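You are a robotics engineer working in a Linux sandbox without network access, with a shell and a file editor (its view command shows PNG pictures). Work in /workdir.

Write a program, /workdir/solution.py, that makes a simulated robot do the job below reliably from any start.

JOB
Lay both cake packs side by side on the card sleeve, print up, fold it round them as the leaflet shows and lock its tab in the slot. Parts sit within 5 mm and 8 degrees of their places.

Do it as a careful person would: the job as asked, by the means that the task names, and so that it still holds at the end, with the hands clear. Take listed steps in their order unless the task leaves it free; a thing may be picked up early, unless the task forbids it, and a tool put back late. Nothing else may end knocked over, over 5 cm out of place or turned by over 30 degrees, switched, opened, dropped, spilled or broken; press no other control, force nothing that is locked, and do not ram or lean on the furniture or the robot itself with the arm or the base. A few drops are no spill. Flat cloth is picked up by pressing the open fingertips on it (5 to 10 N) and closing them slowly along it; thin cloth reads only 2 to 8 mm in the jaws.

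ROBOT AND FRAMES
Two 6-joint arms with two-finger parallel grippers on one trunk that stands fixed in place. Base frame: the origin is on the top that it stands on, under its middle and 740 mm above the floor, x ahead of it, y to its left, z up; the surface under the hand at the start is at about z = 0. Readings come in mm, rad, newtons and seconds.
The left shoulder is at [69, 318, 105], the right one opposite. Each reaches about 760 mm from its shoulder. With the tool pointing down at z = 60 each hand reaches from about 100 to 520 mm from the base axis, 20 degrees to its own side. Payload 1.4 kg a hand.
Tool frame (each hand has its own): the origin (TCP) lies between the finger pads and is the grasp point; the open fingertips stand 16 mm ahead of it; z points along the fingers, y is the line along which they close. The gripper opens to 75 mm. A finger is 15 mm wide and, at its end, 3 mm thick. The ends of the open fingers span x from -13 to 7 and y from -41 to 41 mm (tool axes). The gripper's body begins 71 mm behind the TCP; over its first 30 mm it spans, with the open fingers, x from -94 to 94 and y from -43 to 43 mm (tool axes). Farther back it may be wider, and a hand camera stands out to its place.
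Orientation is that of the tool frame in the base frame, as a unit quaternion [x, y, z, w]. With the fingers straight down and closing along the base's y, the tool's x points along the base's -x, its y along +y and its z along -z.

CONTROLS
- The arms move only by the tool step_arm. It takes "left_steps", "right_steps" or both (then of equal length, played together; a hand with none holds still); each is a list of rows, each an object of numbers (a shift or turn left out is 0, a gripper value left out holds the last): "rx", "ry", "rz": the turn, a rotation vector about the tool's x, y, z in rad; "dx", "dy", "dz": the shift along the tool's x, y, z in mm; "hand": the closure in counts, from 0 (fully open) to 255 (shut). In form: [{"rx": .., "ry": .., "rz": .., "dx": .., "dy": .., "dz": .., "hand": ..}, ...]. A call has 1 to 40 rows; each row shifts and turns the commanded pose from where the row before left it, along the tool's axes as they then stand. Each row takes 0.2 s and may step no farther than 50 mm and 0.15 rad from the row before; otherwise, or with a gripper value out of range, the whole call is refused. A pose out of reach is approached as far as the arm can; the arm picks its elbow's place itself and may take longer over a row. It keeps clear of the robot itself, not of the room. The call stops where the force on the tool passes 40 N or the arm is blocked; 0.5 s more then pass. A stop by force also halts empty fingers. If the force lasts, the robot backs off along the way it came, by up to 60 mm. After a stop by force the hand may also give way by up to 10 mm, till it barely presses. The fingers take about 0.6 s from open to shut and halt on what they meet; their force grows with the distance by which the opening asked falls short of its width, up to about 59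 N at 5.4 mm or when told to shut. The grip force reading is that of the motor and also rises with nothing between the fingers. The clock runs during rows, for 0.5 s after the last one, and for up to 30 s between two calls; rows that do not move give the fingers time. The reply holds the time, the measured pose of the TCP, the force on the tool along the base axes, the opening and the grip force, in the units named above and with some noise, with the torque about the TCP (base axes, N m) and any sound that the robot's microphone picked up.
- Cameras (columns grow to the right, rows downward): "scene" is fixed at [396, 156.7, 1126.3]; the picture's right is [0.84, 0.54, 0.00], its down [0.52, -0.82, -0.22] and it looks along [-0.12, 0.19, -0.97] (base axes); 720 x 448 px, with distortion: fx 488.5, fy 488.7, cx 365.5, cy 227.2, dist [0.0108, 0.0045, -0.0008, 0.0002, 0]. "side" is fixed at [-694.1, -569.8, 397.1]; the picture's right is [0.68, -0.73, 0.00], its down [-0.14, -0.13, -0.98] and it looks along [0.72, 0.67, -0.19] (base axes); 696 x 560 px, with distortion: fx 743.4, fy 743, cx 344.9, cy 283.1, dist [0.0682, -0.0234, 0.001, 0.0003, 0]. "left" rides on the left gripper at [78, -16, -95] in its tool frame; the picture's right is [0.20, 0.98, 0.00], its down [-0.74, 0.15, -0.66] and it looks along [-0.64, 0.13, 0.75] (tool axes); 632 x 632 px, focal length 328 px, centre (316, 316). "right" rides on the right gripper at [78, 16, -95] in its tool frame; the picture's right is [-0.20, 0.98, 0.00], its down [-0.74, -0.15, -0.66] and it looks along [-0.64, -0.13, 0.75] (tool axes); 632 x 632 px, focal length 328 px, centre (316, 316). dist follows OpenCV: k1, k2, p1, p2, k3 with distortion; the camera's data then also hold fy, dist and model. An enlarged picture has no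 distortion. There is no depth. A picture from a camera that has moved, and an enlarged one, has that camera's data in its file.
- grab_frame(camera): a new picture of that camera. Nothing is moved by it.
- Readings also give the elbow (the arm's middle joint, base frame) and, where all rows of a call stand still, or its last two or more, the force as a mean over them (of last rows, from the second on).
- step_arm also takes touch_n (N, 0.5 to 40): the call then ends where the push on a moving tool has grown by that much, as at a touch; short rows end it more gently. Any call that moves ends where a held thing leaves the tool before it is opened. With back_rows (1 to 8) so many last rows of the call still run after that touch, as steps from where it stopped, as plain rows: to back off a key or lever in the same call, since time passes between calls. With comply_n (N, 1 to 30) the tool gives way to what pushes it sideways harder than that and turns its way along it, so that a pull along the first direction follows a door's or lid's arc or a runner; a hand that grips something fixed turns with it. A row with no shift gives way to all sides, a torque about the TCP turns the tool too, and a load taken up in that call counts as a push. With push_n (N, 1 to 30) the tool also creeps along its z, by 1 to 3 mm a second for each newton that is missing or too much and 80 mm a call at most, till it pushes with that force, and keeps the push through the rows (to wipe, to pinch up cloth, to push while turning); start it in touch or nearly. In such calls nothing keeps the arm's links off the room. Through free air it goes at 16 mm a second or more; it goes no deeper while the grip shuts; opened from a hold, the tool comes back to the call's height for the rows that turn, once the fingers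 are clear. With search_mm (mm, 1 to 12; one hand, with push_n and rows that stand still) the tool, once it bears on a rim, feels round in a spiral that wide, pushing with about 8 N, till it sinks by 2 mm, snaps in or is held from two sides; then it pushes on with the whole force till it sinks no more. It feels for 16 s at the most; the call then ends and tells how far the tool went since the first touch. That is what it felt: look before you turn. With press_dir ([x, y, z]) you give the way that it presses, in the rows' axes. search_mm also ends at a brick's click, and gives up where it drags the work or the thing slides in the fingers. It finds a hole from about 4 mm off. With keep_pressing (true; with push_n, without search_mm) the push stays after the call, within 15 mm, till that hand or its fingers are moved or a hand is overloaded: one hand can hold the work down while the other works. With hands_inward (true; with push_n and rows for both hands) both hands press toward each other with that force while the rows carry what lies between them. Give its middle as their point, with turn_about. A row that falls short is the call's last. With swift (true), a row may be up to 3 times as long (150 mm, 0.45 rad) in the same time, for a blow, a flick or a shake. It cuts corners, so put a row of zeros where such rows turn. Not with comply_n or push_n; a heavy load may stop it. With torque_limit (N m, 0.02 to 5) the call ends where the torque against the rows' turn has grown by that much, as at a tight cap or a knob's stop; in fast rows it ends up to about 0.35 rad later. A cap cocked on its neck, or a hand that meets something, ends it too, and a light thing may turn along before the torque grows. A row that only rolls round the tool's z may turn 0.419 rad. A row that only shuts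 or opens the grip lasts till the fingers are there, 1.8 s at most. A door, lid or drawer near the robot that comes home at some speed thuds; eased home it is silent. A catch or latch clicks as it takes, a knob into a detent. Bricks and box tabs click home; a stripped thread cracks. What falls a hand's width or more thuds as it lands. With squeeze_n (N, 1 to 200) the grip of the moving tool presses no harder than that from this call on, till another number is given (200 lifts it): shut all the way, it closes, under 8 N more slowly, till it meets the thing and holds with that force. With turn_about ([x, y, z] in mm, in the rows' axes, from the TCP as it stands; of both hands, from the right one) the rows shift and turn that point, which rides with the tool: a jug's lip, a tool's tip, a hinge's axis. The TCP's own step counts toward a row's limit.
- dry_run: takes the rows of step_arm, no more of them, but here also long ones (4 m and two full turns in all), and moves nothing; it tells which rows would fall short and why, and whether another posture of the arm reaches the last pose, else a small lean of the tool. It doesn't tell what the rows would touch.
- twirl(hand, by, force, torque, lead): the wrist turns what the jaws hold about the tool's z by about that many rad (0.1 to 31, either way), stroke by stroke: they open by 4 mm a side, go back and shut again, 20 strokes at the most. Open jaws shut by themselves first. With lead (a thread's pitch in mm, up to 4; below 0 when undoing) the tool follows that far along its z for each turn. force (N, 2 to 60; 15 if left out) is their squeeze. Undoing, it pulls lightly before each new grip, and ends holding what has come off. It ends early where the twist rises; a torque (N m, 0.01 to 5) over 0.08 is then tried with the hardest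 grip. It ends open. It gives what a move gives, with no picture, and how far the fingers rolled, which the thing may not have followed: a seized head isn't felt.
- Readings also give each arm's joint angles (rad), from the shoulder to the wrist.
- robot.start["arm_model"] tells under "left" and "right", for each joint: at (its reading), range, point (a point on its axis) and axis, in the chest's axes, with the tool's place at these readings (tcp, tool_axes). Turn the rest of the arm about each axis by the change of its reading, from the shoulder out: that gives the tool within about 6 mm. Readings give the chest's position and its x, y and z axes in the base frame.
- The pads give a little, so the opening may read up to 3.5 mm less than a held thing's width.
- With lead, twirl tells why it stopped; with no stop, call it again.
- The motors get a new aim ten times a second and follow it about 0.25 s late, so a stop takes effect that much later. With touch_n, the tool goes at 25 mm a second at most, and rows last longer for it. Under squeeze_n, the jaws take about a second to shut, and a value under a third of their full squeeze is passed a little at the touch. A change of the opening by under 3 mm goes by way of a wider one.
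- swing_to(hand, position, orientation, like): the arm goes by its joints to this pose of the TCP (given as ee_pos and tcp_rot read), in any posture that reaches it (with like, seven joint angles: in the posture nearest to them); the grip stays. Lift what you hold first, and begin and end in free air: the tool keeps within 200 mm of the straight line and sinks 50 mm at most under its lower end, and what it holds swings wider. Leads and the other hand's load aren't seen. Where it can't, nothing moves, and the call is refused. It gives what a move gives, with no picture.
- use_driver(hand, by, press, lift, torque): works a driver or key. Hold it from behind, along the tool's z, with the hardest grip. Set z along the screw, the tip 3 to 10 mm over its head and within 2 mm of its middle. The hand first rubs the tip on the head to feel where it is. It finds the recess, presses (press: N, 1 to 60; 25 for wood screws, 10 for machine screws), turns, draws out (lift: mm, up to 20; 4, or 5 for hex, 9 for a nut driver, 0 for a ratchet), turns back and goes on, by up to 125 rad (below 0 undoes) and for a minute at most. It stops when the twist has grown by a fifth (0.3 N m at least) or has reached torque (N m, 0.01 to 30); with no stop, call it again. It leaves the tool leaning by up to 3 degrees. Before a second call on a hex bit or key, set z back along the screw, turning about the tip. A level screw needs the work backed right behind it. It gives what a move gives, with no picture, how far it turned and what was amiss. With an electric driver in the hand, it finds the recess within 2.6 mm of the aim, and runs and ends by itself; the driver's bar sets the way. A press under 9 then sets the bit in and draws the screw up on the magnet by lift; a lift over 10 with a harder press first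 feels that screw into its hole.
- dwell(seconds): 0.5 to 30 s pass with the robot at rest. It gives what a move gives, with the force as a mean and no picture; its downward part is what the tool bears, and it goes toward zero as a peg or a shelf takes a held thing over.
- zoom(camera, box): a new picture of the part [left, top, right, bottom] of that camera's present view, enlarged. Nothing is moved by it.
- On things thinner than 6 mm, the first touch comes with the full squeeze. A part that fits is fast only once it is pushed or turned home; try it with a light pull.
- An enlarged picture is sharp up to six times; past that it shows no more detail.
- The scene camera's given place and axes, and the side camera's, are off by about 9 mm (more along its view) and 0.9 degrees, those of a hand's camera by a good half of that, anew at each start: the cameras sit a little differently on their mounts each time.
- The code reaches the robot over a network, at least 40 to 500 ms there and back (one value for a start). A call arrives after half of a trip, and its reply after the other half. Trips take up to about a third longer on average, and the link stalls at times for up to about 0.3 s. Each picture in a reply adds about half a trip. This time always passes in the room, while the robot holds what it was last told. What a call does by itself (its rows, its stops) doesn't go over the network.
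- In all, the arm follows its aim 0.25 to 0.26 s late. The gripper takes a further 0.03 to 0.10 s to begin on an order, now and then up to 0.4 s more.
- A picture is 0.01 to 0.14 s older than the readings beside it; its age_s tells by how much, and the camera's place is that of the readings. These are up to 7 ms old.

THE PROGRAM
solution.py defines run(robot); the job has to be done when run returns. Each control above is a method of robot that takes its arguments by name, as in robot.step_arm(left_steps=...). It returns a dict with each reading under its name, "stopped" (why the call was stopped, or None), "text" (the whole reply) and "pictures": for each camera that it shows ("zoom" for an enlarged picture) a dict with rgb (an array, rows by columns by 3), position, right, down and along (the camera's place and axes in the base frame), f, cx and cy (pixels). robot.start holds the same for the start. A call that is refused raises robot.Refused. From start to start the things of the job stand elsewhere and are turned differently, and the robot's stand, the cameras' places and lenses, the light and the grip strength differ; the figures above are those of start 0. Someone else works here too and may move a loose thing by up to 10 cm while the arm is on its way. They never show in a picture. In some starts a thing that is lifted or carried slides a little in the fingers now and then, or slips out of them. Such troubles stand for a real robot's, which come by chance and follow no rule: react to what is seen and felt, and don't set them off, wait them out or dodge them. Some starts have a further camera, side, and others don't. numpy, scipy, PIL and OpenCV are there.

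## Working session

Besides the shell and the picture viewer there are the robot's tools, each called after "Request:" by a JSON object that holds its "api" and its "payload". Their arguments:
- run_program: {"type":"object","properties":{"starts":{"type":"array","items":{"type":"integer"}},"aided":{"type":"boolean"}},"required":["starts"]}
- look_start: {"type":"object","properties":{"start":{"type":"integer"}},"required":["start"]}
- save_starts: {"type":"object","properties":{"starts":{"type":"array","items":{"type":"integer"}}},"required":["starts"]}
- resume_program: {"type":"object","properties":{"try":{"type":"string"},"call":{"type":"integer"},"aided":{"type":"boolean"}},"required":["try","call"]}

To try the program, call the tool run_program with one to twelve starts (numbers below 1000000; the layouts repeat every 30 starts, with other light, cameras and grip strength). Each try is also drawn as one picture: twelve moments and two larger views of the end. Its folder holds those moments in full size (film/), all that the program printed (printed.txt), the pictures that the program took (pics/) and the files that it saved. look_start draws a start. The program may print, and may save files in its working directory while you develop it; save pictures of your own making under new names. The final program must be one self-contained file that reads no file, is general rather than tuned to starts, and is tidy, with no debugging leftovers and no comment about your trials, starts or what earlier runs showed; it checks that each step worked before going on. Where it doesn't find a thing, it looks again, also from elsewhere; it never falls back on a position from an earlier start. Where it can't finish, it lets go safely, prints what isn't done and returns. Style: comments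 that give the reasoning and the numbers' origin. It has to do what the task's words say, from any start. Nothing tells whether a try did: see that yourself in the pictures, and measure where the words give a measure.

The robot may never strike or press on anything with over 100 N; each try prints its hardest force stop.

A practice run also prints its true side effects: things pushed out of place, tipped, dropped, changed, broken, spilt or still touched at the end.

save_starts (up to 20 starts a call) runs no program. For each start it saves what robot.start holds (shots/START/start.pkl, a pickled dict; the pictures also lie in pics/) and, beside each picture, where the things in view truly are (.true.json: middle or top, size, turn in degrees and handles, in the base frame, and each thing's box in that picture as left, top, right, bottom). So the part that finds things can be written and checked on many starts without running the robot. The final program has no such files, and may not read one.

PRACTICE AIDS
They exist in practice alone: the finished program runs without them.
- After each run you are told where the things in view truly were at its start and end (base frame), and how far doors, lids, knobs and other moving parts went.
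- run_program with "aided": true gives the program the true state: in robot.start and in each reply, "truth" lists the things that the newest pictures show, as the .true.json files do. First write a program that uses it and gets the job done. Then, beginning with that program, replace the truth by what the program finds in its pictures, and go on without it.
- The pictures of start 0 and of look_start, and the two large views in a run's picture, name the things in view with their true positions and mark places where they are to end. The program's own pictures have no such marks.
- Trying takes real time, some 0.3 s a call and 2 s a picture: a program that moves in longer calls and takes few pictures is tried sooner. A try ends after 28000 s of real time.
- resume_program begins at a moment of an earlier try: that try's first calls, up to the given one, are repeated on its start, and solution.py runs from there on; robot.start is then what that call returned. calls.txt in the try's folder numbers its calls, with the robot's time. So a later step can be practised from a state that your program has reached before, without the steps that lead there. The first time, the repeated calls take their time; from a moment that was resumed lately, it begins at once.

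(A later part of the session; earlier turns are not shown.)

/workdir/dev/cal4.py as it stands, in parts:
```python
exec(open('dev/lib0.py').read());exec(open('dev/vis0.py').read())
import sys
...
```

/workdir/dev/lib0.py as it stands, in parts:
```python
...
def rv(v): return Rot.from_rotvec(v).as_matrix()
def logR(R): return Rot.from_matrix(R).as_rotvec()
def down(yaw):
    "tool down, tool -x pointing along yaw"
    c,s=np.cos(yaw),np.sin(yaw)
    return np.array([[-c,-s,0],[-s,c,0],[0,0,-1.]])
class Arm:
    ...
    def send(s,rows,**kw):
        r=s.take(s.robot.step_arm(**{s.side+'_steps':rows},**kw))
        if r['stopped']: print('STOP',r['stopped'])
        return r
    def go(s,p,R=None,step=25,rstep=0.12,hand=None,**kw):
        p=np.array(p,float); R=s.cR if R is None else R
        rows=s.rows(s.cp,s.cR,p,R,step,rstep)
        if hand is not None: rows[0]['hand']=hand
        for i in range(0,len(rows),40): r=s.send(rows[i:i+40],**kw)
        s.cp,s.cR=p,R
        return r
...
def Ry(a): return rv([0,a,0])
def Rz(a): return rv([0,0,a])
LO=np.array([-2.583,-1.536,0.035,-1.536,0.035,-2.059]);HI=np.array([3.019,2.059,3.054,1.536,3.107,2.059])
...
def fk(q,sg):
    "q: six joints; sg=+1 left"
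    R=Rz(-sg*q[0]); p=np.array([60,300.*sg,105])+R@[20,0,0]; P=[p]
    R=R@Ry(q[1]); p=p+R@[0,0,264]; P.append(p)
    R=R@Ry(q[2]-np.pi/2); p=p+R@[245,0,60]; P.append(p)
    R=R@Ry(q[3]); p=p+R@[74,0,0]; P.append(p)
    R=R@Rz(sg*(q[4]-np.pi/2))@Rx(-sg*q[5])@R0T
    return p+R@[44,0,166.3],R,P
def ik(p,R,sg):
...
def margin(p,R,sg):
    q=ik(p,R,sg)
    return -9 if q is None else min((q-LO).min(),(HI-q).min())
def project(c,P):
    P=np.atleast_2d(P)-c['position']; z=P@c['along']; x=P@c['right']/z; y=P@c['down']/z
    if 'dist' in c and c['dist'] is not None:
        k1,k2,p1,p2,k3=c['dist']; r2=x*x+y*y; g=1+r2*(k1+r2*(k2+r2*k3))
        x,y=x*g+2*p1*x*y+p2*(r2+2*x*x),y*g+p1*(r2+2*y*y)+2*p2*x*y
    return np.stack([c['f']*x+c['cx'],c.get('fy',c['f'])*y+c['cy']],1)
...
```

View /workdir/view/a.jpg

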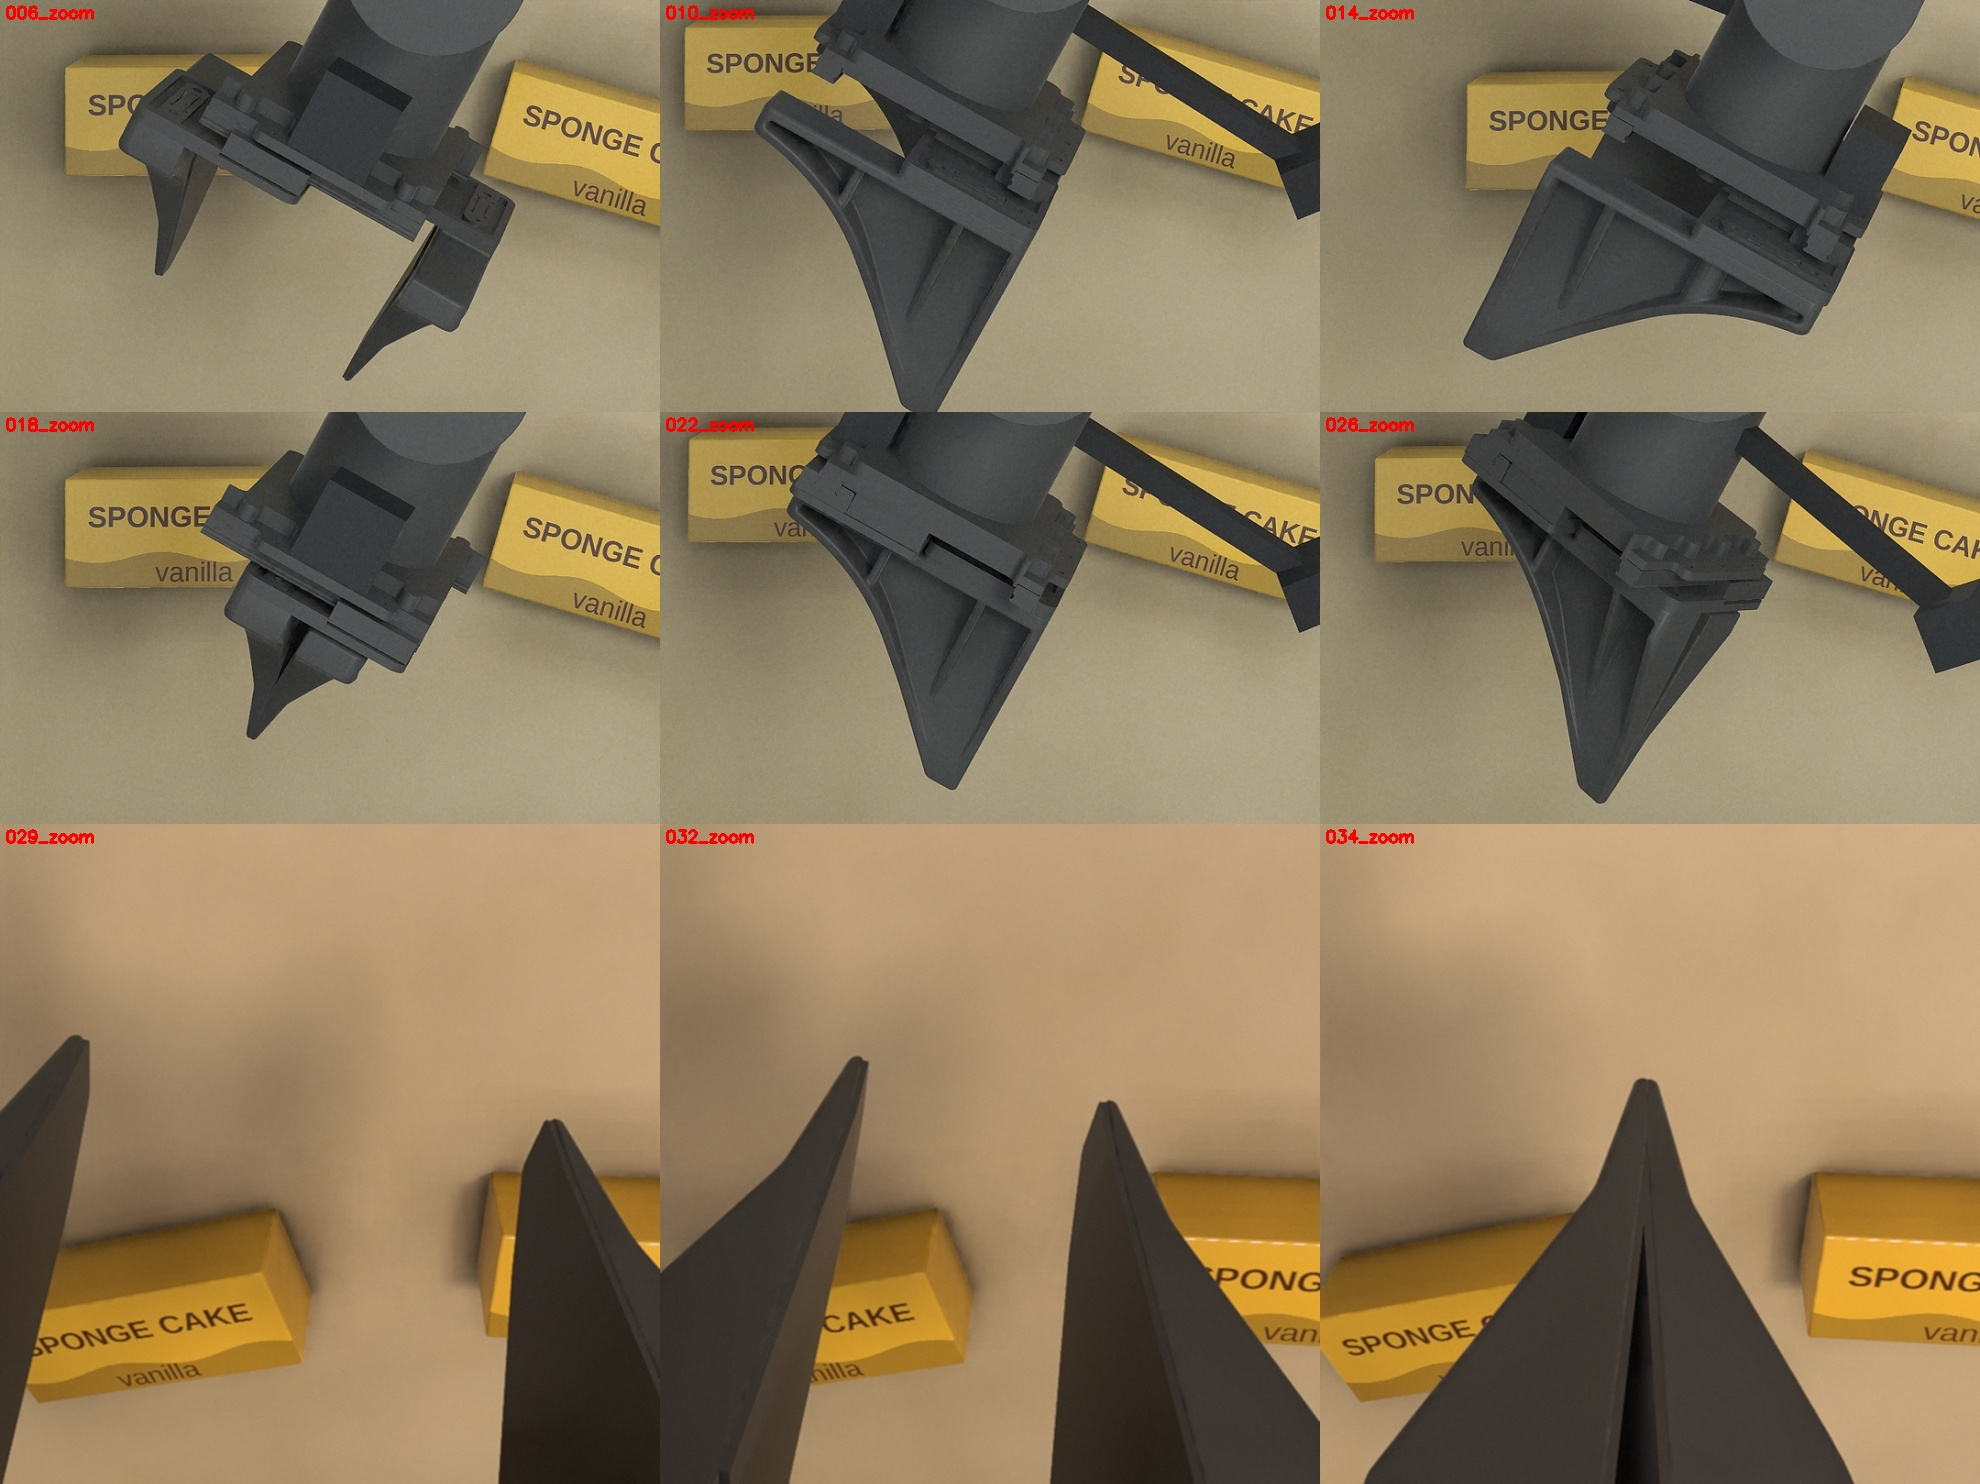

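```bash
cd /workdir; cat > dev/t.py <<'E'
exec(open('dev/lib0.py').read())
log=pickle.load(open('runs/007_start29/log.pkl','rb'))
def rect(l,ax,off):
    s=4;u,v=np.meshgrid(np.arange(-110,110,1/s),np.arange(-130,40,1/s))
    P=np.zeros(u.shape+(3,));P[...,ax]=u;P[...,2]=v;P[...,1-ax]=off
    q=ik(l['p'],l['R'],1)+np.radians([-1.37,-.24,-.56,6.18,-4.67,-1.44]);p,R,_=fk(q,1);p=p+[23.4,4.3,-7]
    uv=project(l['pic'],P.reshape(-1,3)@R.T+p).reshape(u.shape+(2,)).astype(np.float32)
    im=cv2.remap(l['pic']['rgb'][...,::-1],uv[...,0],uv[...,1],cv2.INTER_LINEAR);im=cv2.convertScaleAbs(im,alpha=1.5)
    for k in range(-110,110,10): cv2.line(im,((k+110)*s,0),((k+110)*s,999),(255,120,0) if k else (0,0,255),1);cv2.putText(im,str(k),((k+110)*s,12),0,.35,(255,255,255))
    for k in range(-130,40,10): cv2.line(im,(0,(k+130)*s),(999,(k+130)*s),(255,120,0) if k else (0,0,255),1);cv2.putText(im,str(k),(0,(k+130)*s),0,.35,(255,255,255))
    return im
cv2.imwrite('view/a.jpg',np.vstack([np.hstack([rect(log[4],0,0),rect(log[3],1,-5)]),np.hstack([rect(log[2],0,-40),rect(log[0],1,-5)])]))
E
python3 dev/t.py
```

```text
(no output)
```

View /workdir/view/a.jpg

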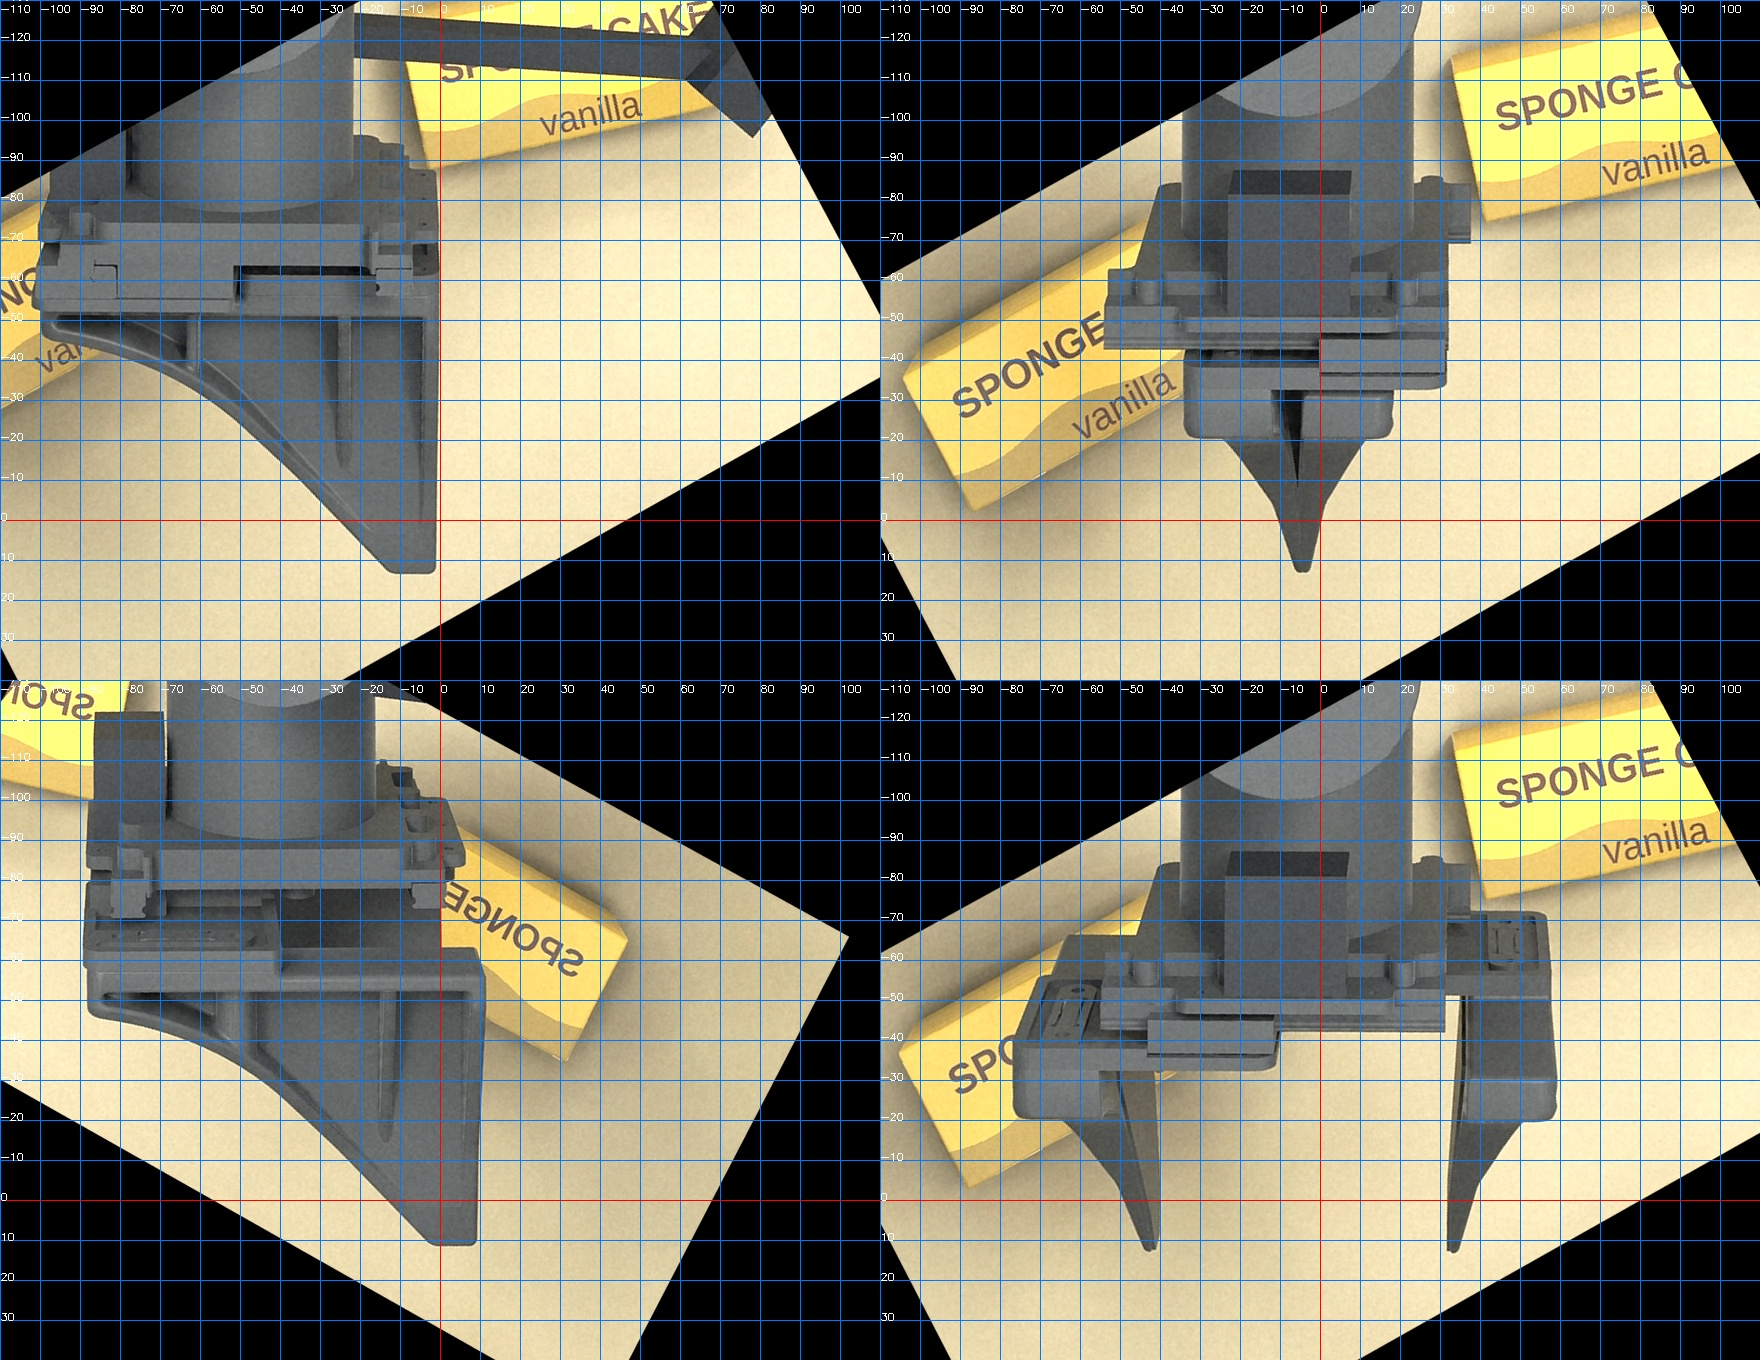

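```bash
cd /workdir; cat > dev/t.py <<'E'
exec(open('dev/lib0.py').read())
import json
ims=[]
for s in range(30):
    d=pickle.load(open(f'shots/{s}/start.pkl','rb'));c=d['pictures']['scene']
    im=cv2.GaussianBlur(c['rgb'].astype(np.float32),(0,0),1)+4
    u=np.log(im[...,1]/im[...,0]); v=np.log(im[...,1]/im[...,2]);L=im.mean(2)
    cand=(u>-.35)&(u<.08)&(v>.12)&(v<.65)
    X,Y=np.meshgrid(np.arange(-100,500,5),np.arange(-500,500,5));P=np.c_[X.ravel(),Y.ravel(),0*X.ravel()]
    t=json.load(open(f'shots/{s}/pics/000_scene.true.json'))['things']
    sl=[x for x in t if x['name']=='card sleeve'][0]['centre']
    P=P[np.hypot(*(P-sl)[:,:2].T)<150];uv=np.clip(project(c,P).astype(int),0,[719,447]);m=cand[uv[:,1],uv[:,0]];uv=uv[m]
    u0,v0,L0=[np.median(a[uv[:,1],uv[:,0]]) for a in(u,v,L)]
    g=u-u0>.3
    print(s,'table %.2f %.2f %.0f'%(u0,v0,L0),'green',np.array([np.median((u-u0)[g]),np.median((v-v0)[g]),np.median(L[g])/L0]),end=' ')
    for x in t:
        if x['name']=='cake pack':
            p=project(c,np.array(x['centre'])+[0,0,20])[0].astype(int);w=np.s_[p[1]-12:p[1]+12,p[0]-12:p[0]+12];m=(v[w]-v0)>.1
            if m.sum()>50: print('pack',np.array([np.median((u[w]-u0)[m]),*np.percentile((v[w]-v0)[m],[20,50])]),end=' ')
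    print()
    o=np.dstack([128+(v-v0)*400,128+(u-u0)*700,L/L0*128]);ims.append(cv2.resize(np.clip(o,0,255).astype(np.uint8),(400,249)))
cv2.imwrite('view/a.jpg',np.vstack([np.hstack(ims[i*5:i*5+5]) for i in range(6)]))
E
python3 dev/t.py
```

```text
0 table -0.04 0.17 174 green [0.51 0.08 0.56] pack [-0.12  0.35  0.47] pack [-0.13  0.45  0.56] 
1 table -0.09 0.19 132 green [0.51 0.07 0.65] pack [-0.1   0.26  0.35] pack [-0.12  0.39  0.47] 
2 table -0.11 0.18 173 green [0.5  0.08 0.56] pack [-0.13  0.83  0.89] pack [-0.09  0.23  0.37] 
3 table -0.13 0.17 140 green [0.51 0.07 0.49] pack [-0.15  0.63  0.82] pack [-0.15  0.37  0.78] 
4 table -0.12 0.25 178 green [0.5  0.09 0.59] pack [-0.09  0.26  0.4 ] pack [-0.12  0.23  0.49] 
5 table -0.04 0.14 190 green [0.51 0.08 0.59] pack [-0.1   0.24  0.34] pack [-0.13  0.72  0.78] 
6 table -0.12 0.22 167 green [0.51 0.07 0.6 ] pack [-0.13  0.75  0.81] pack [-0.14  0.61  0.81] 
7 table -0.15 0.28 153 green [0.5  0.07 0.53] pack [-0.1   0.41  0.49] pack [-0.14  0.56  0.69] 
8 table -0.08 0.20 127 green [0.51 0.06 0.57] pack [-0.1   0.24  0.36] pack [-0.1   0.22  0.35] 
9 table -0.12 0.17 183 green [0.51 0.08 0.49] pack [-0.1   0.3   0.41] pack [-0.1   0.29  0.44] 
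10 table -0.10 0.20 154 green [0.5  0.08 0.61] pack [-0.13  0.26  0.6 ] 
11 table -0.09 0.19 154 green [0.5  0.07 0.57] pack [-0.13  0.47  0.54] pack [-0.15  0.62  0.78] 
12 table -0.14 0.24 132 green [0.5  0.07 0.53] pack [-0.11  0.39  0.48] pack [-0.15  0.62  0.76] 
13 table -0.08 0.19 147 green [0.51 0.09 0.55] pack [-0.1   0.35  0.42] pack [-0.1   0.35  0.45] 
14 table -0.01 0.19 155 green [0.51 0.07 0.49] pack [-0.13  0.34  0.53] pack [-0.13  0.49  0.64] 
15 table -0.14 0.18 192 green [0.49 0.1  0.46] pack [-0.14  0.6   0.72] pack [-0.12  0.45  0.57] 
16 table -0.05 0.14 154 green [0.51 0.08 0.51] pack [-0.06  0.13  0.17] pack [-0.14  0.53  0.66] 
17 table -0.08 0.23 149 green [0.5  0.07 0.54] pack [-0.11  0.22  0.33] pack [-0.12  0.35  0.44] 
18 table -0.05 0.16 155 green [0.5  0.09 0.57] pack [-0.1   0.32  0.38] pack [-0.14  0.64  0.77] 
19 table -0.07 0.19 146 green [0.5  0.07 0.54] pack [-0.12  0.41  0.5 ] pack [-0.14  0.65  0.79] 
20 table -0.10 0.17 213 green [0.5  0.08 0.55] pack [-0.01  0.31  0.36] pack [-0.06  0.4   0.47] 
21 table -0.04 0.17 187 green [0.5  0.09 0.57] pack [-0.09  0.24  0.3 ] pack [-0.13  0.4   0.67] 
22 table -0.08 0.18 156 green [0.51 0.07 0.5 ] pack [-0.12  0.44  0.52] pack [-0.11  0.28  0.38] 
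23 table -0.11 0.24 157 green [0.5  0.09 0.65] pack [-0.1   0.35  0.44] pack [-0.13  0.42  0.72] 
24 table -0.11 0.21 168 green [0.51 0.08 0.51] pack [-0.08  0.22  0.28] pack [-0.08  0.21  0.28] 
25 table -0.12 0.19 159 green [0.5  0.08 0.58] pack [-0.12  0.29  0.5 ] pack [-0.14  0.46  0.68] 
26 table -0.13 0.24 159 green [0.51 0.07 0.55] pack [-0.1   0.33  0.4 ] pack [-0.14  0.78  0.83] 
27 table -0.09 0.17 163 green [0.51 0.09 0.59] pack [-0.11  0.33  0.41] pack [-0.1   0.31  0.41] 
28 table -0.12 0.21 138 green [0.5  0.09 0.56] pack [-0.11  0.32  0.45] pack [-0.14  0.5   0.77] 
29 table -0.06 0.20 144 green [0.51 0.08 0.58] pack [-0.12  0.39  0.45] pack [-0.12  0.4   0.49] 
```

View /workdir/view/a.jpg

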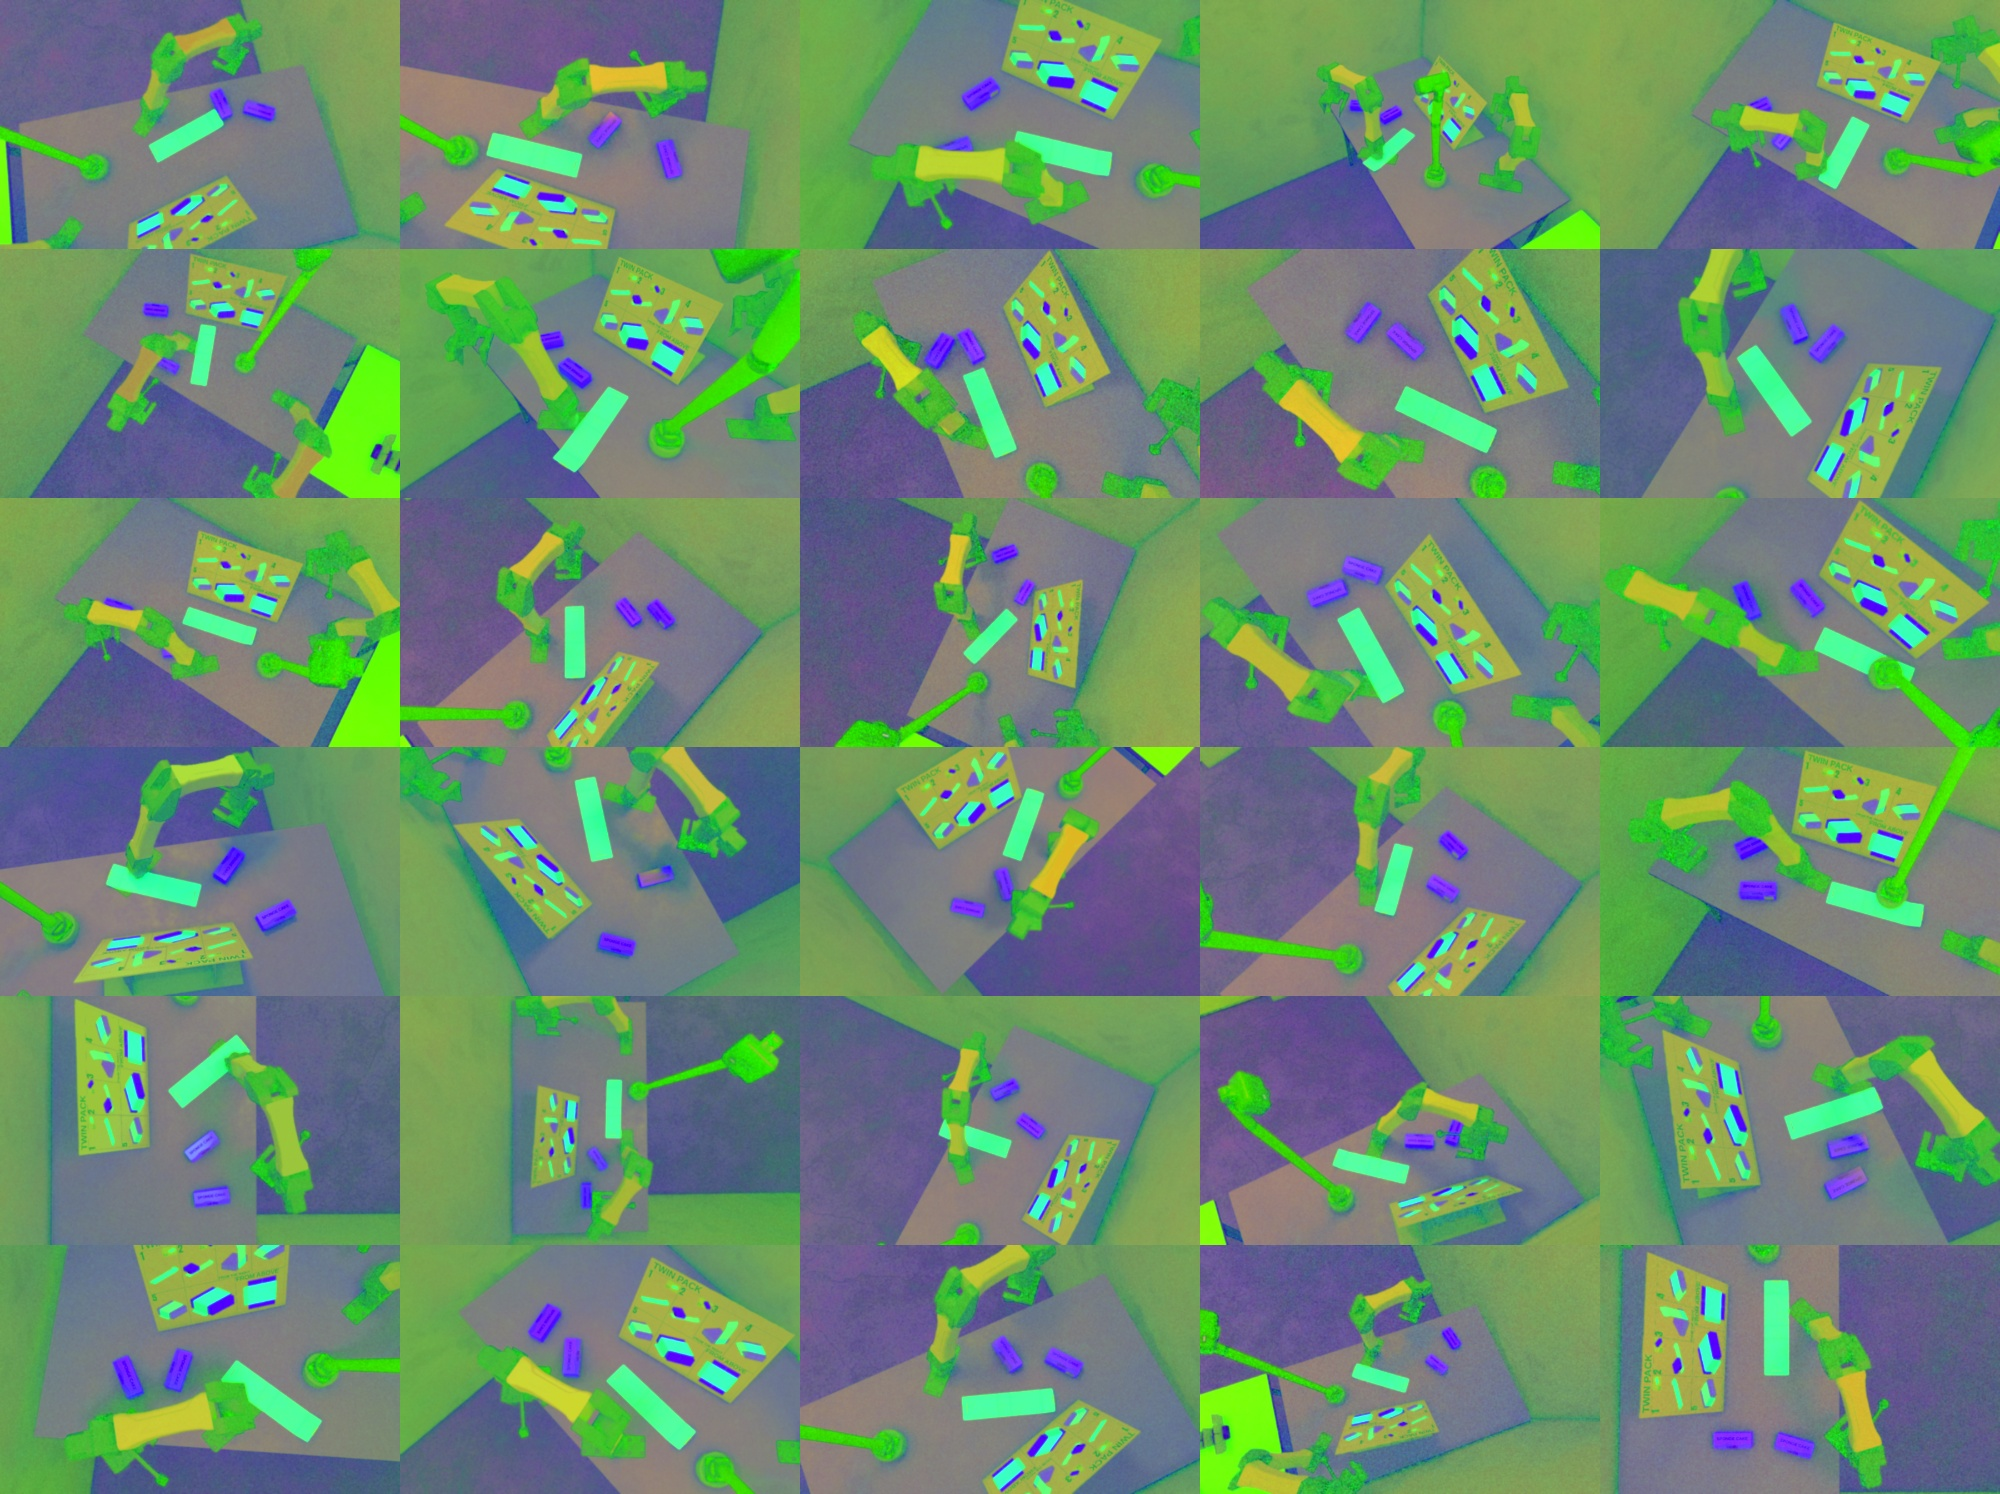

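```bash
cd /workdir; cat > dev/lib1.py <<'E'
CAL=dict(dq=np.radians([-1.37,-0.24,-0.56,6.18,-4.67,-1.44]),shift=np.array([23.45,4.3,-7.08]),g=np.radians([0,0.05,-0.4,1.43,0.81,0]),G0=np.array([0,5.9,5.06,0.14,0.06,0]))
def axes(q):
    p,R,P=fk(q,1); y=Rz(-q[0])@[0,1,0]; ph=q[1]+q[2]+q[3]-np.pi/2
    return p,R,[np.array([60,300,0.])]+P+[P[3]],[np.array([0,0,-1.]),y,y,y,Rz(-q[0])@Ry(ph)@[0,0,1],-R[:,2]]
def grav(q):
    p,R,P,A=axes(q)
    ms=[(1.47,(P[1]+P[2])/2,1),(0.98,(P[2]+P[3])/2,2),(0.47,(P[3]+P[4])/2,3),(0.4,P[4],4),(0.65,P[4]+R[:,2]*60,5)]
    return np.array([sum(m*9.81e-3*(np.cross(c-P[j],[0,0,-1])@A[j]) for m,c,k in ms if k>=j) for j in range(6)])
def to_true(p,R):
    q=ik(p,R,1);p,R,_=fk(q+CAL['dq']+CAL['g']*(grav(q)-CAL['G0']),1);return p+CAL['shift'],R
def to_q(p,R):
    qt=ik(np.array(p)-CAL['shift'],R,1);q=qt-CAL['dq']
    return q-CAL['g']*(grav(q)-CAL['G0'])
def to_read(p,R): return fk(to_q(p,R),1)[:2]
class TArm(Arm):
    def true(s): return to_true(s.p,s.R)
    def play(s,poses,hand=None,**kw):
        rows=[];cp,cR=s.cp,s.cR;cmds=[]
        for p,R in poses:
            q=to_q(p,R)
            if min((q-LO).min(),(HI-q).min())<0.01: print('LIMIT',q,p)
            p,R=fk(q,1)[:2];rows+=s.rows(cp,cR,p,R,48,0.145);cp,cR=p,R
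        if hand is not None: rows[0]['hand']=hand
        for i in range(0,len(rows),40):
            r=s.send(rows[i:i+40],**kw)
            if r['stopped']: s.cp,s.cR=s.p.copy(),s.R.copy();return r
        s.cp,s.cR=cp,cR
        if 'push_n' in kw: s.cp,s.cR=s.p.copy(),s.R.copy()
        return r
    def line(s,p,R=None,step=20,rstep=0.12,**kw):
        p0,R0=to_true(s.cp,s.cR);p=np.array(p,float);R=R0 if R is None else R;w=logR(R0.T@R)
        n=max(1,int(np.ceil(max(np.linalg.norm(p-p0)/step,np.linalg.norm(w)/rstep))))
        return s.play([(p0+(p-p0)*k/n,R0@rv(w*k/n)) for k in range(1,n+1)],**kw)
    def joint(s,p,R,**kw):
        q0=ik(s.cp,s.cR,1);q1=to_q(p,R);n=int(np.abs(q1-q0).max()/0.1)+1
        return s.play([to_true(*fk(q0+(q1-q0)*k/n,1)[:2]) for k in range(1,n+1)],**kw)
    def tell(s,tag=''):
        p,R=s.true();T=s.r.get('truth') or []
        sl=[t for t in T if t['name']=='card sleeve'];out=''
        if sl:
            sl=sl[0];Rs=Rz(np.radians(sl['yaw']));s.S=(np.r_[sl['centre'][:2],0.],Rs);loc=lambda P:Rs.T@(P-s.S[0])
            out=f"sleeve {sl['centre']} {sl['yaw']} t{sl['tilt']} tip {loc(p+R@[0,0,16]).round(1)} F {(Rs.T@s.F).round(1)} "
            out+=' '.join(f"{t['name'][12:15]}={t['now']}" for t in sorted(T,key=lambda t:t['name'],reverse=True) if 'now' in t)
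            out+=' '+' '.join(f"P{loc(np.array(t['centre'])).round().astype(int).tolist()}{(t['yaw']-sl['yaw'])%180:.0f}/{t['tilt']}" for t in T if t['name']=='cake pack')
        print(tag,'t',s.r['time_s'],'w',s.w,'lag',(s.p-s.cp).round(1),out,[l for l in s.r['text'].split('\n') if not l.startswith(('left','right','chest','time'))])
def thing(r,name): return [t for t in r['truth'] if t['name']==name]
E
cat > dev/e4.py <<'E'
def run(robot):
    a=TArm(robot,'left')
    a.go(a.cp+[0,0,30])
    S=np.array([228,286,0.]);yaw=np.radians(-135)
    R=down(yaw+np.pi/2)
    a.joint(S+[0,0,120],R);a.line(S+[0,0,30]);a.tell('above')
    for z in (22,20,19,18,17,16,15,14,13,12):
        a.line(S+[0,0,z]);a.send([{}]*2);a.tell(f'z{z}')
    robot.zoom(camera='left',box=[150,150,480,480])
    for k in range(1,5):
        a.line(S+[15*k,15*k,12],step=10);a.tell('drag')
    for k in range(1,4):
        a.line(S+[60+10*k,60+10*k,12],Rz(0.1*k)@R,step=10,rstep=0.05);a.tell('turn')
    a.line(S+[90,90,60]);a.tell('up')
    robot.grab_frame(camera='scene')
E
cat dev/lib0.py dev/lib1.py dev/e4.py > solution.py
```

```text
(no output)
```

Request:
{"api": "run_program", "payload": {"starts": [29], "aided": true}}

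```text
start 29: the program ran to its end; ended at 43 s after 33 calls; force stops 0; side effects: none; picture: runs/008_start29/film.png
truly, at the start (base frame, mm): card sleeve middle [228.0, 286.0, 1.0], turned -135.0 degrees; cake pack middle [390.0, 533.0, 20.0], turned 119.0 degrees; cake pack middle [517.0, 381.0, 20.0], turned 135.0 degrees; twin pack leaflet middle [391.0, 76.0, 133.0], turned -137.0 degrees; card sleeve side wall middle [170.0, 228.0, 1.0], turned to -0.0 degrees (shut 90.0, open 0.0)
truly, at the end (base frame, mm): card sleeve middle [305.0, 367.0, 1.0], turned -122.0 degrees; cake pack middle [390.0, 533.0, 20.0], turned 119.0 degrees; cake pack middle [517.0, 381.0, 20.0], turned 135.0 degrees; card sleeve side wall middle [262.0, 297.0, 1.0], turned to 0.0 degrees (shut 90.0, open 0.0); card sleeve top panel middle [222.0, 233.0, 1.0], turned to 0.0 degrees (shut 90.0, open 0.0); card sleeve tab wall middle [183.0, 171.0, 8.0], turned to 20.0 degrees (shut 90.0, open 0.0); twin pack leaflet middle [391.0, 76.0, 133.0], turned -137.0 degrees
truly, parts that move: card sleeve side wall turns from 90 (shut) to 0 (open) degrees: -0 at the start, -0 to 0.1 on the way, 0 at the end; card sleeve top panel turns from 90 (shut) to 0 (open) degrees: -0 at the start, -0 to 0.1 on the way, 0 at the end; card sleeve tab wall turns from 90 (shut) to 0 (open) degrees: 20 at the start, 20 to 20 on the way, 20 at the end
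 2.4] F [ 1.4 -0.3  1.6] top=-0.0 tab=20.0 sid=0.0 P[-289, -60, 20]74/0 P[-272, 137, 20]90/0 []
z16 t 21.0 w 74.9 lag [-0.1 -1.6  2.4] sleeve [228.0, 286.0, 1.0] -135.0 t0 tip [1.2 1.1 2.5] F [0.8 0.9 3.2] top=-0.0 tab=20.0 sid=0.0 P[-289, -60, 20]74/0 P[-272, 137, 20]90/0 []
z15 t 23.3 w 74.9 lag [-0.1 -1.5  3.3] sleeve [228.0, 286.0, 1.0] -135.0 t0 tip [1.2 1.1 2.4] F [0.7 0.1 4.7] top=-0.0 tab=20.0 sid=0.0 P[-289, -60, 20]74/0 P[-272, 137, 20]90/0 []
z14 t 25.7 w 74.9 lag [-0.  -1.2  4.1] sleeve [228.0, 286.0, 1.0] -135.0 t0 tip [0.9 1.  2.3] F [ 0.1 -0.1  5.2] top=-0.0 tab=20.0 sid=0.0 P[-289, -60, 20]74/0 P[-272, 137, 20]90/0 []
z13 t 28.1 w 74.9 lag [-0. -1.  5.] sleeve [228.0, 286.0, 1.0] -135.0 t0 tip [0.8 0.8 2.2] F [ 0.6 -0.   5.6] top=-0.0 tab=20.0 sid=0.0 P[-289, -60, 20]74/0 P[-272, 137, 20]90/0 []
z12 t 30.4 w 74.9 lag [-0.1 -1.   5.9] sleeve [228.0, 287.0, 1.0] -135.0 t0 tip [1.5 1.4 2. ] F [1.  0.6 6.3] top=-0.0 tab=20.0 sid=0.0 P[-288, -59, 20]74/0 P[-271, 138, 20]90/0 []
drag t 32.4 w 74.9 lag [-3.8 -3.2  5.5] sleeve [239.0, 299.0, 1.0] -134.0 t0 tip [0.8 0.9 2. ] F [ 0.4 -0.1  4.6] top=0.0 tab=20.0 sid=-0.0 P[-273, -54, 20]73/0 P[-252, 143, 20]89/0 []
drag t 33.9 w 74.9 lag [-5.2 -2.6  5.2] sleeve [251.0, 314.0, 1.0] -134.0 t0 tip [-0.7  1.7  1.7] F [ 3.4 -0.9  5.6] top=0.0 tab=20.0 sid=0.0 P[-254, -52, 20]73/0 P[-233, 145, 20]89/0 []
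drag t 35.4 w 74.9 lag [-5.7 -1.7  4.8] sleeve [265.0, 329.0, 1.0] -134.0 t0 tip [-1.7  1.5  1.1] F [0.4 0.7 5. ] top=-0.0 tab=20.0 sid=0.0 P[-234, -52, 20]73/0 P[-212, 145, 20]89/0 []
drag t 36.9 w 74.9 lag [-6.1 -1.9  5.1] sleeve [279.0, 342.0, 1.0] -133.0 t0 tip [-3.4  0.7  1.5] F [ 2.2 -0.9  3.4] top=-0.0 tab=20.0 sid=0.0 P[-215, -49, 20]72/0 P[-191, 147, 20]88/0 []
turn t 38.3 w 74.9 lag [-3.4 -2.6  4.7] sleeve [290.0, 351.0, 1.0] -129.0 t0 tip [-4.8  1.9  0.8] F [ 0.  -1.1  2.8] top=0.0 tab=20.0 sid=-0.0 P[-204, -37, 20]68/0 P[-166, 158, 20]84/0 []
turn t 39.8 w 74.9 lag [-2.8 -4.   4.3] sleeve [299.0, 359.0, 1.0] -125.0 t0 tip [-6.2  3.1  0.5] F [ 2.3 -1.3  3.5] top=-0.0 tab=20.0 sid=0.0 P[-195, -25, 20]64/0 P[-143, 166, 20]80/0 []
turn t 41.3 w 74.9 lag [-5.1 -3.4  3.7] sleeve [305.0, 366.0, 1.0] -122.0 t0 tip [-9.7  3.2  0. ] F [ 1.8 -0.5  4.3] top=0.1 tab=20.0 sid=0.1 P[-187, -16, 20]61/0 P[-125, 172, 20]77/0 []
up t 42.8 w 74.9 lag [ 0.2 -1.8 -2.4] sleeve [305.0, 367.0, 1.0] -122.0 t0 tip [-13.    7.3  41.7] F [ 0.  -0.2 -0.4] top=0.0 tab=20.0 sid=0.0 P[-186, -16, 20]61/0 P[-124, 172, 20]77/0 []
```

```bash
cd /workdir; cat > dev/e5.py <<'E'
def best_R(p,yaw):
    c=[(-margin(*to_read(p,down(y)),1),y) for y in(yaw,yaw+np.pi)];return down(min(c)[1])
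def run(robot):
    a=TArm(robot,'left');a.send([{}]);a.tell()
    S,Rs=a.S;ys=np.arctan2(Rs[1,0],Rs[0,0])
    packs=thing(a.r,'cake pack')
    for pk,x in zip(packs,(33,-25)):
        c=np.array(pk['centre']);Rg=best_R(c,np.radians(pk['yaw']))
        c=c-Rg@[0,0,0];a.line(a.true()[0]*[1,1,0]+[0,0,80])
        a.joint(c+[0,0,55],Rg);a.line(c+[0,0,18],step=10);a.send([{}]);a.tell('at pack')
        a.send([{'hand':255},{},{}],squeeze_n=15);a.tell('grip')
        a.line(c+[0,0,66]);a.tell('lift')
        t=S+Rs@[x,0,40];Rp=best_R(t,ys+np.pi/2)
        a.line(t+[0,0,46],Rp);a.line(t+[0,0,6]);a.tell('low');robot.grab_frame(camera='left')
        a.line(t+[0,0,-1],step=3);a.tell('down')
        a.send([{'hand':72},{},{}]);a.tell('open')
        a.line(t+[0,0,40],step=10);a.tell('up')
        a.send([{'hand':0}])
    a.line(S+Rs@[-64,0,80],hand=255);a.line(S+Rs@[-64,0,30]);a.tell('push')
    for x in (-58,-55,-53,-51,-49,-48):
        a.line(S+Rs@[x,0,30]);a.tell(x)
    a.line(S+Rs@[-60,0,30]);a.line(S+Rs@[-60,0,120]);a.tell('done')
    robot.grab_frame(camera='left');robot.grab_frame(camera='scene')
E
cat dev/lib0.py dev/lib1.py dev/e5.py > solution.py
```

```text
(no output)
```

Request:
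{"api": "resume_program", "payload": {"try": "008_start29", "call": 33, "aided": true}}

```text
start 29: the program ran to its end; ended at 112 s after 39 calls; force stops 0; side effects: none; picture: runs/009_start29/film.png
truly, at the start (base frame, mm): card sleeve middle [228.0, 286.0, 1.0], turned -135.0 degrees; cake pack middle [390.0, 533.0, 20.0], turned 119.0 degrees; cake pack middle [517.0, 381.0, 20.0], turned 135.0 degrees; twin pack leaflet middle [391.0, 76.0, 133.0], turned -137.0 degrees; card sleeve side wall middle [170.0, 228.0, 1.0], turned to -0.0 degrees (shut 90.0, open 0.0)
truly, at the end (base frame, mm): card sleeve middle [277.0, 328.0, 1.0], turned -122.0 degrees; cake pack middle [353.0, 555.0, 20.0], turned 128.0 degrees; cake pack middle [315.0, 387.0, 26.0], turned 148.0 degrees; card sleeve side wall middle [234.0, 258.0, 1.0], turned to -0.0 degrees (shut 90.0, open 0.0); card sleeve top panel middle [195.0, 194.0, 1.0], turned to -0.0 degrees (shut 90.0, open 0.0); twin pack leaflet middle [391.0, 76.0, 133.0], turned -137.0 degrees; card sleeve tab wall middle [156.0, 131.0, 8.0], turned to 20.0 degrees (shut 90.0, open 0.0)
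truly, parts that move: card sleeve side wall turns from 90 (shut) to 0 (open) degrees: -0 at the start, -0 to 0.1 on the way, -0 at the end; card sleeve top panel turns from 90 (shut) to 0 (open) degrees: -0 at the start, -0.1 to 0.1 on the way, -0 at the end; card sleeve tab wall turns from 90 (shut) to 0 (open) degrees: 20 at the start, 20 to 20 on the way, 20 at the end
-185, -59, 20]70/0 P[-124, 172, 20]77/0 []
lift t 86.9 w 49.3 lag [14.9  3.5 -0.6] sleeve [305.0, 367.0, 1.0] -122.0 t0 tip [-135.9  183.6   68. ] F [-0.  -0.4 -1.5] top=0.0 tab=20.0 sid=0.0 P[-185, -59, 20]70/0 P[-134, 184, 62]77/4 []
low t 91.1 w 49.3 lag [ 1.7 -0.1  2.8] sleeve [305.0, 367.0, 1.0] -122.0 t0 tip [-25.9   1.5  32.7] F [-0.3  0.1 -0.4] top=0.0 tab=20.0 sid=0.0 P[-185, -59, 20]70/0 P[-26, 2, 30]90/0 []
down t 93.1 w 49.3 lag [-0.5  1.2  4.1] sleeve [305.0, 367.0, 1.0] -122.0 t0 tip [-25.8  -0.9  27. ] F [-0.4  1.5 -0.6] top=0.0 tab=20.0 sid=0.0 P[-185, -59, 20]70/0 P[-24, 1, 24]90/0 []
open t 94.6 w 54.4 lag [-0.4  0.7  4. ] sleeve [305.0, 367.0, 1.0] -122.0 t0 tip [-25.4  -0.6  27. ] F [ 0.3 -0.1 -0.5] top=-0.1 tab=20.0 sid=0.0 P[-185, -59, 20]70/0 P[-24, 1, 22]90/0 []
up t 96.4 w 54.4 lag [-1.5  1.7 -0.5] sleeve [305.0, 367.0, 1.0] -122.0 t0 tip [-25.7  -2.1  63.4] F [ 1.   0.7 -0.6] top=-0.1 tab=20.0 sid=0.0 P[-185, -59, 20]70/0 P[-24, 1, 22]90/0 []
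push t 100.5 w 39.6 lag [-1.3 -0.3 24.8] sleeve [305.0, 367.0, 1.0] -122.0 t0 tip [-63.1  -0.9  39. ] F [ 1.3  0.1 13.9] top=-0.1 tab=20.0 sid=0.1 P[-185, -59, 20]70/0 P[-24, 1, 22]90/0 []
-58 t 102.1 w 17.3 lag [-4.5 -4.  24.2] sleeve [305.0, 367.0, 1.0] -122.0 t0 tip [-52.2  -1.5  38.7] F [ 0.6  2.2 15.4] top=-0.1 tab=20.0 sid=0.1 P[-185, -59, 20]70/0 P[-24, 1, 22]90/0 []
-55 t 103.2 w 0.4 lag [-2.7 -2.4 25.7] sleeve [305.0, 367.0, 1.0] -122.0 t0 tip [-51.8  -0.9  39.8] F [-0.5  1.2 16.7] top=-0.1 tab=20.0 sid=0.1 P[-185, -59, 20]70/0 P[-29, 1, 27]90/13 []
-53 t 104.3 w 0.4 lag [-0.4  4.1  4.8] sleeve [279.0, 330.0, 1.0] -122.0 t0 tip [-101.7   -0.2   18.5] F [-0.8 -0.8  0. ] top=-0.0 tab=20.0 sid=-0.0 P[-230, -56, 20]70/0 P[-69, 1, 26]90/94 []
-51 t 105.5 w 0.4 lag [0.4 5.7 4.5] sleeve [279.0, 329.0, 1.0] -122.0 t0 tip [-102.3   -0.8   18.2] F [-0.3  0.4  0.7] top=-0.0 tab=20.0 sid=-0.0 P[-231, -57, 20]70/0 P[-70, 1, 26]90/94 []
-49 t 106.6 w 0.4 lag [0.4 6.4 3. ] sleeve [278.0, 328.0, 1.0] -122.0 t0 tip [-102.3   -0.9   16.5] F [-1.   0.3 -0.1] top=-0.0 tab=20.0 sid=-0.0 P[-232, -57, 20]70/0 P[-70, 1, 26]90/94 []
-48 t 107.7 w 0.4 lag [0.1 6.8 3.2] sleeve [278.0, 328.0, 1.0] -122.0 t0 tip [-101.4   -1.2   16.8] F [-0.9  0.6  1.1] top=-0.0 tab=20.0 sid=-0.0 P[-232, -57, 20]70/0 P[-69, 1, 26]90/93 []
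done t 110.7 w 0.4 lag [-1.4  3.6 -0.3] sleeve [277.0, 328.0, 1.0] -122.0 t0 tip [-110.3    0.   103.5] F [ 1.4 -0.8 -1.2] top=-0.0 tab=20.0 sid=-0.0 P[-233, -56, 20]70/0 P[-70, 1, 26]90/94 []
```

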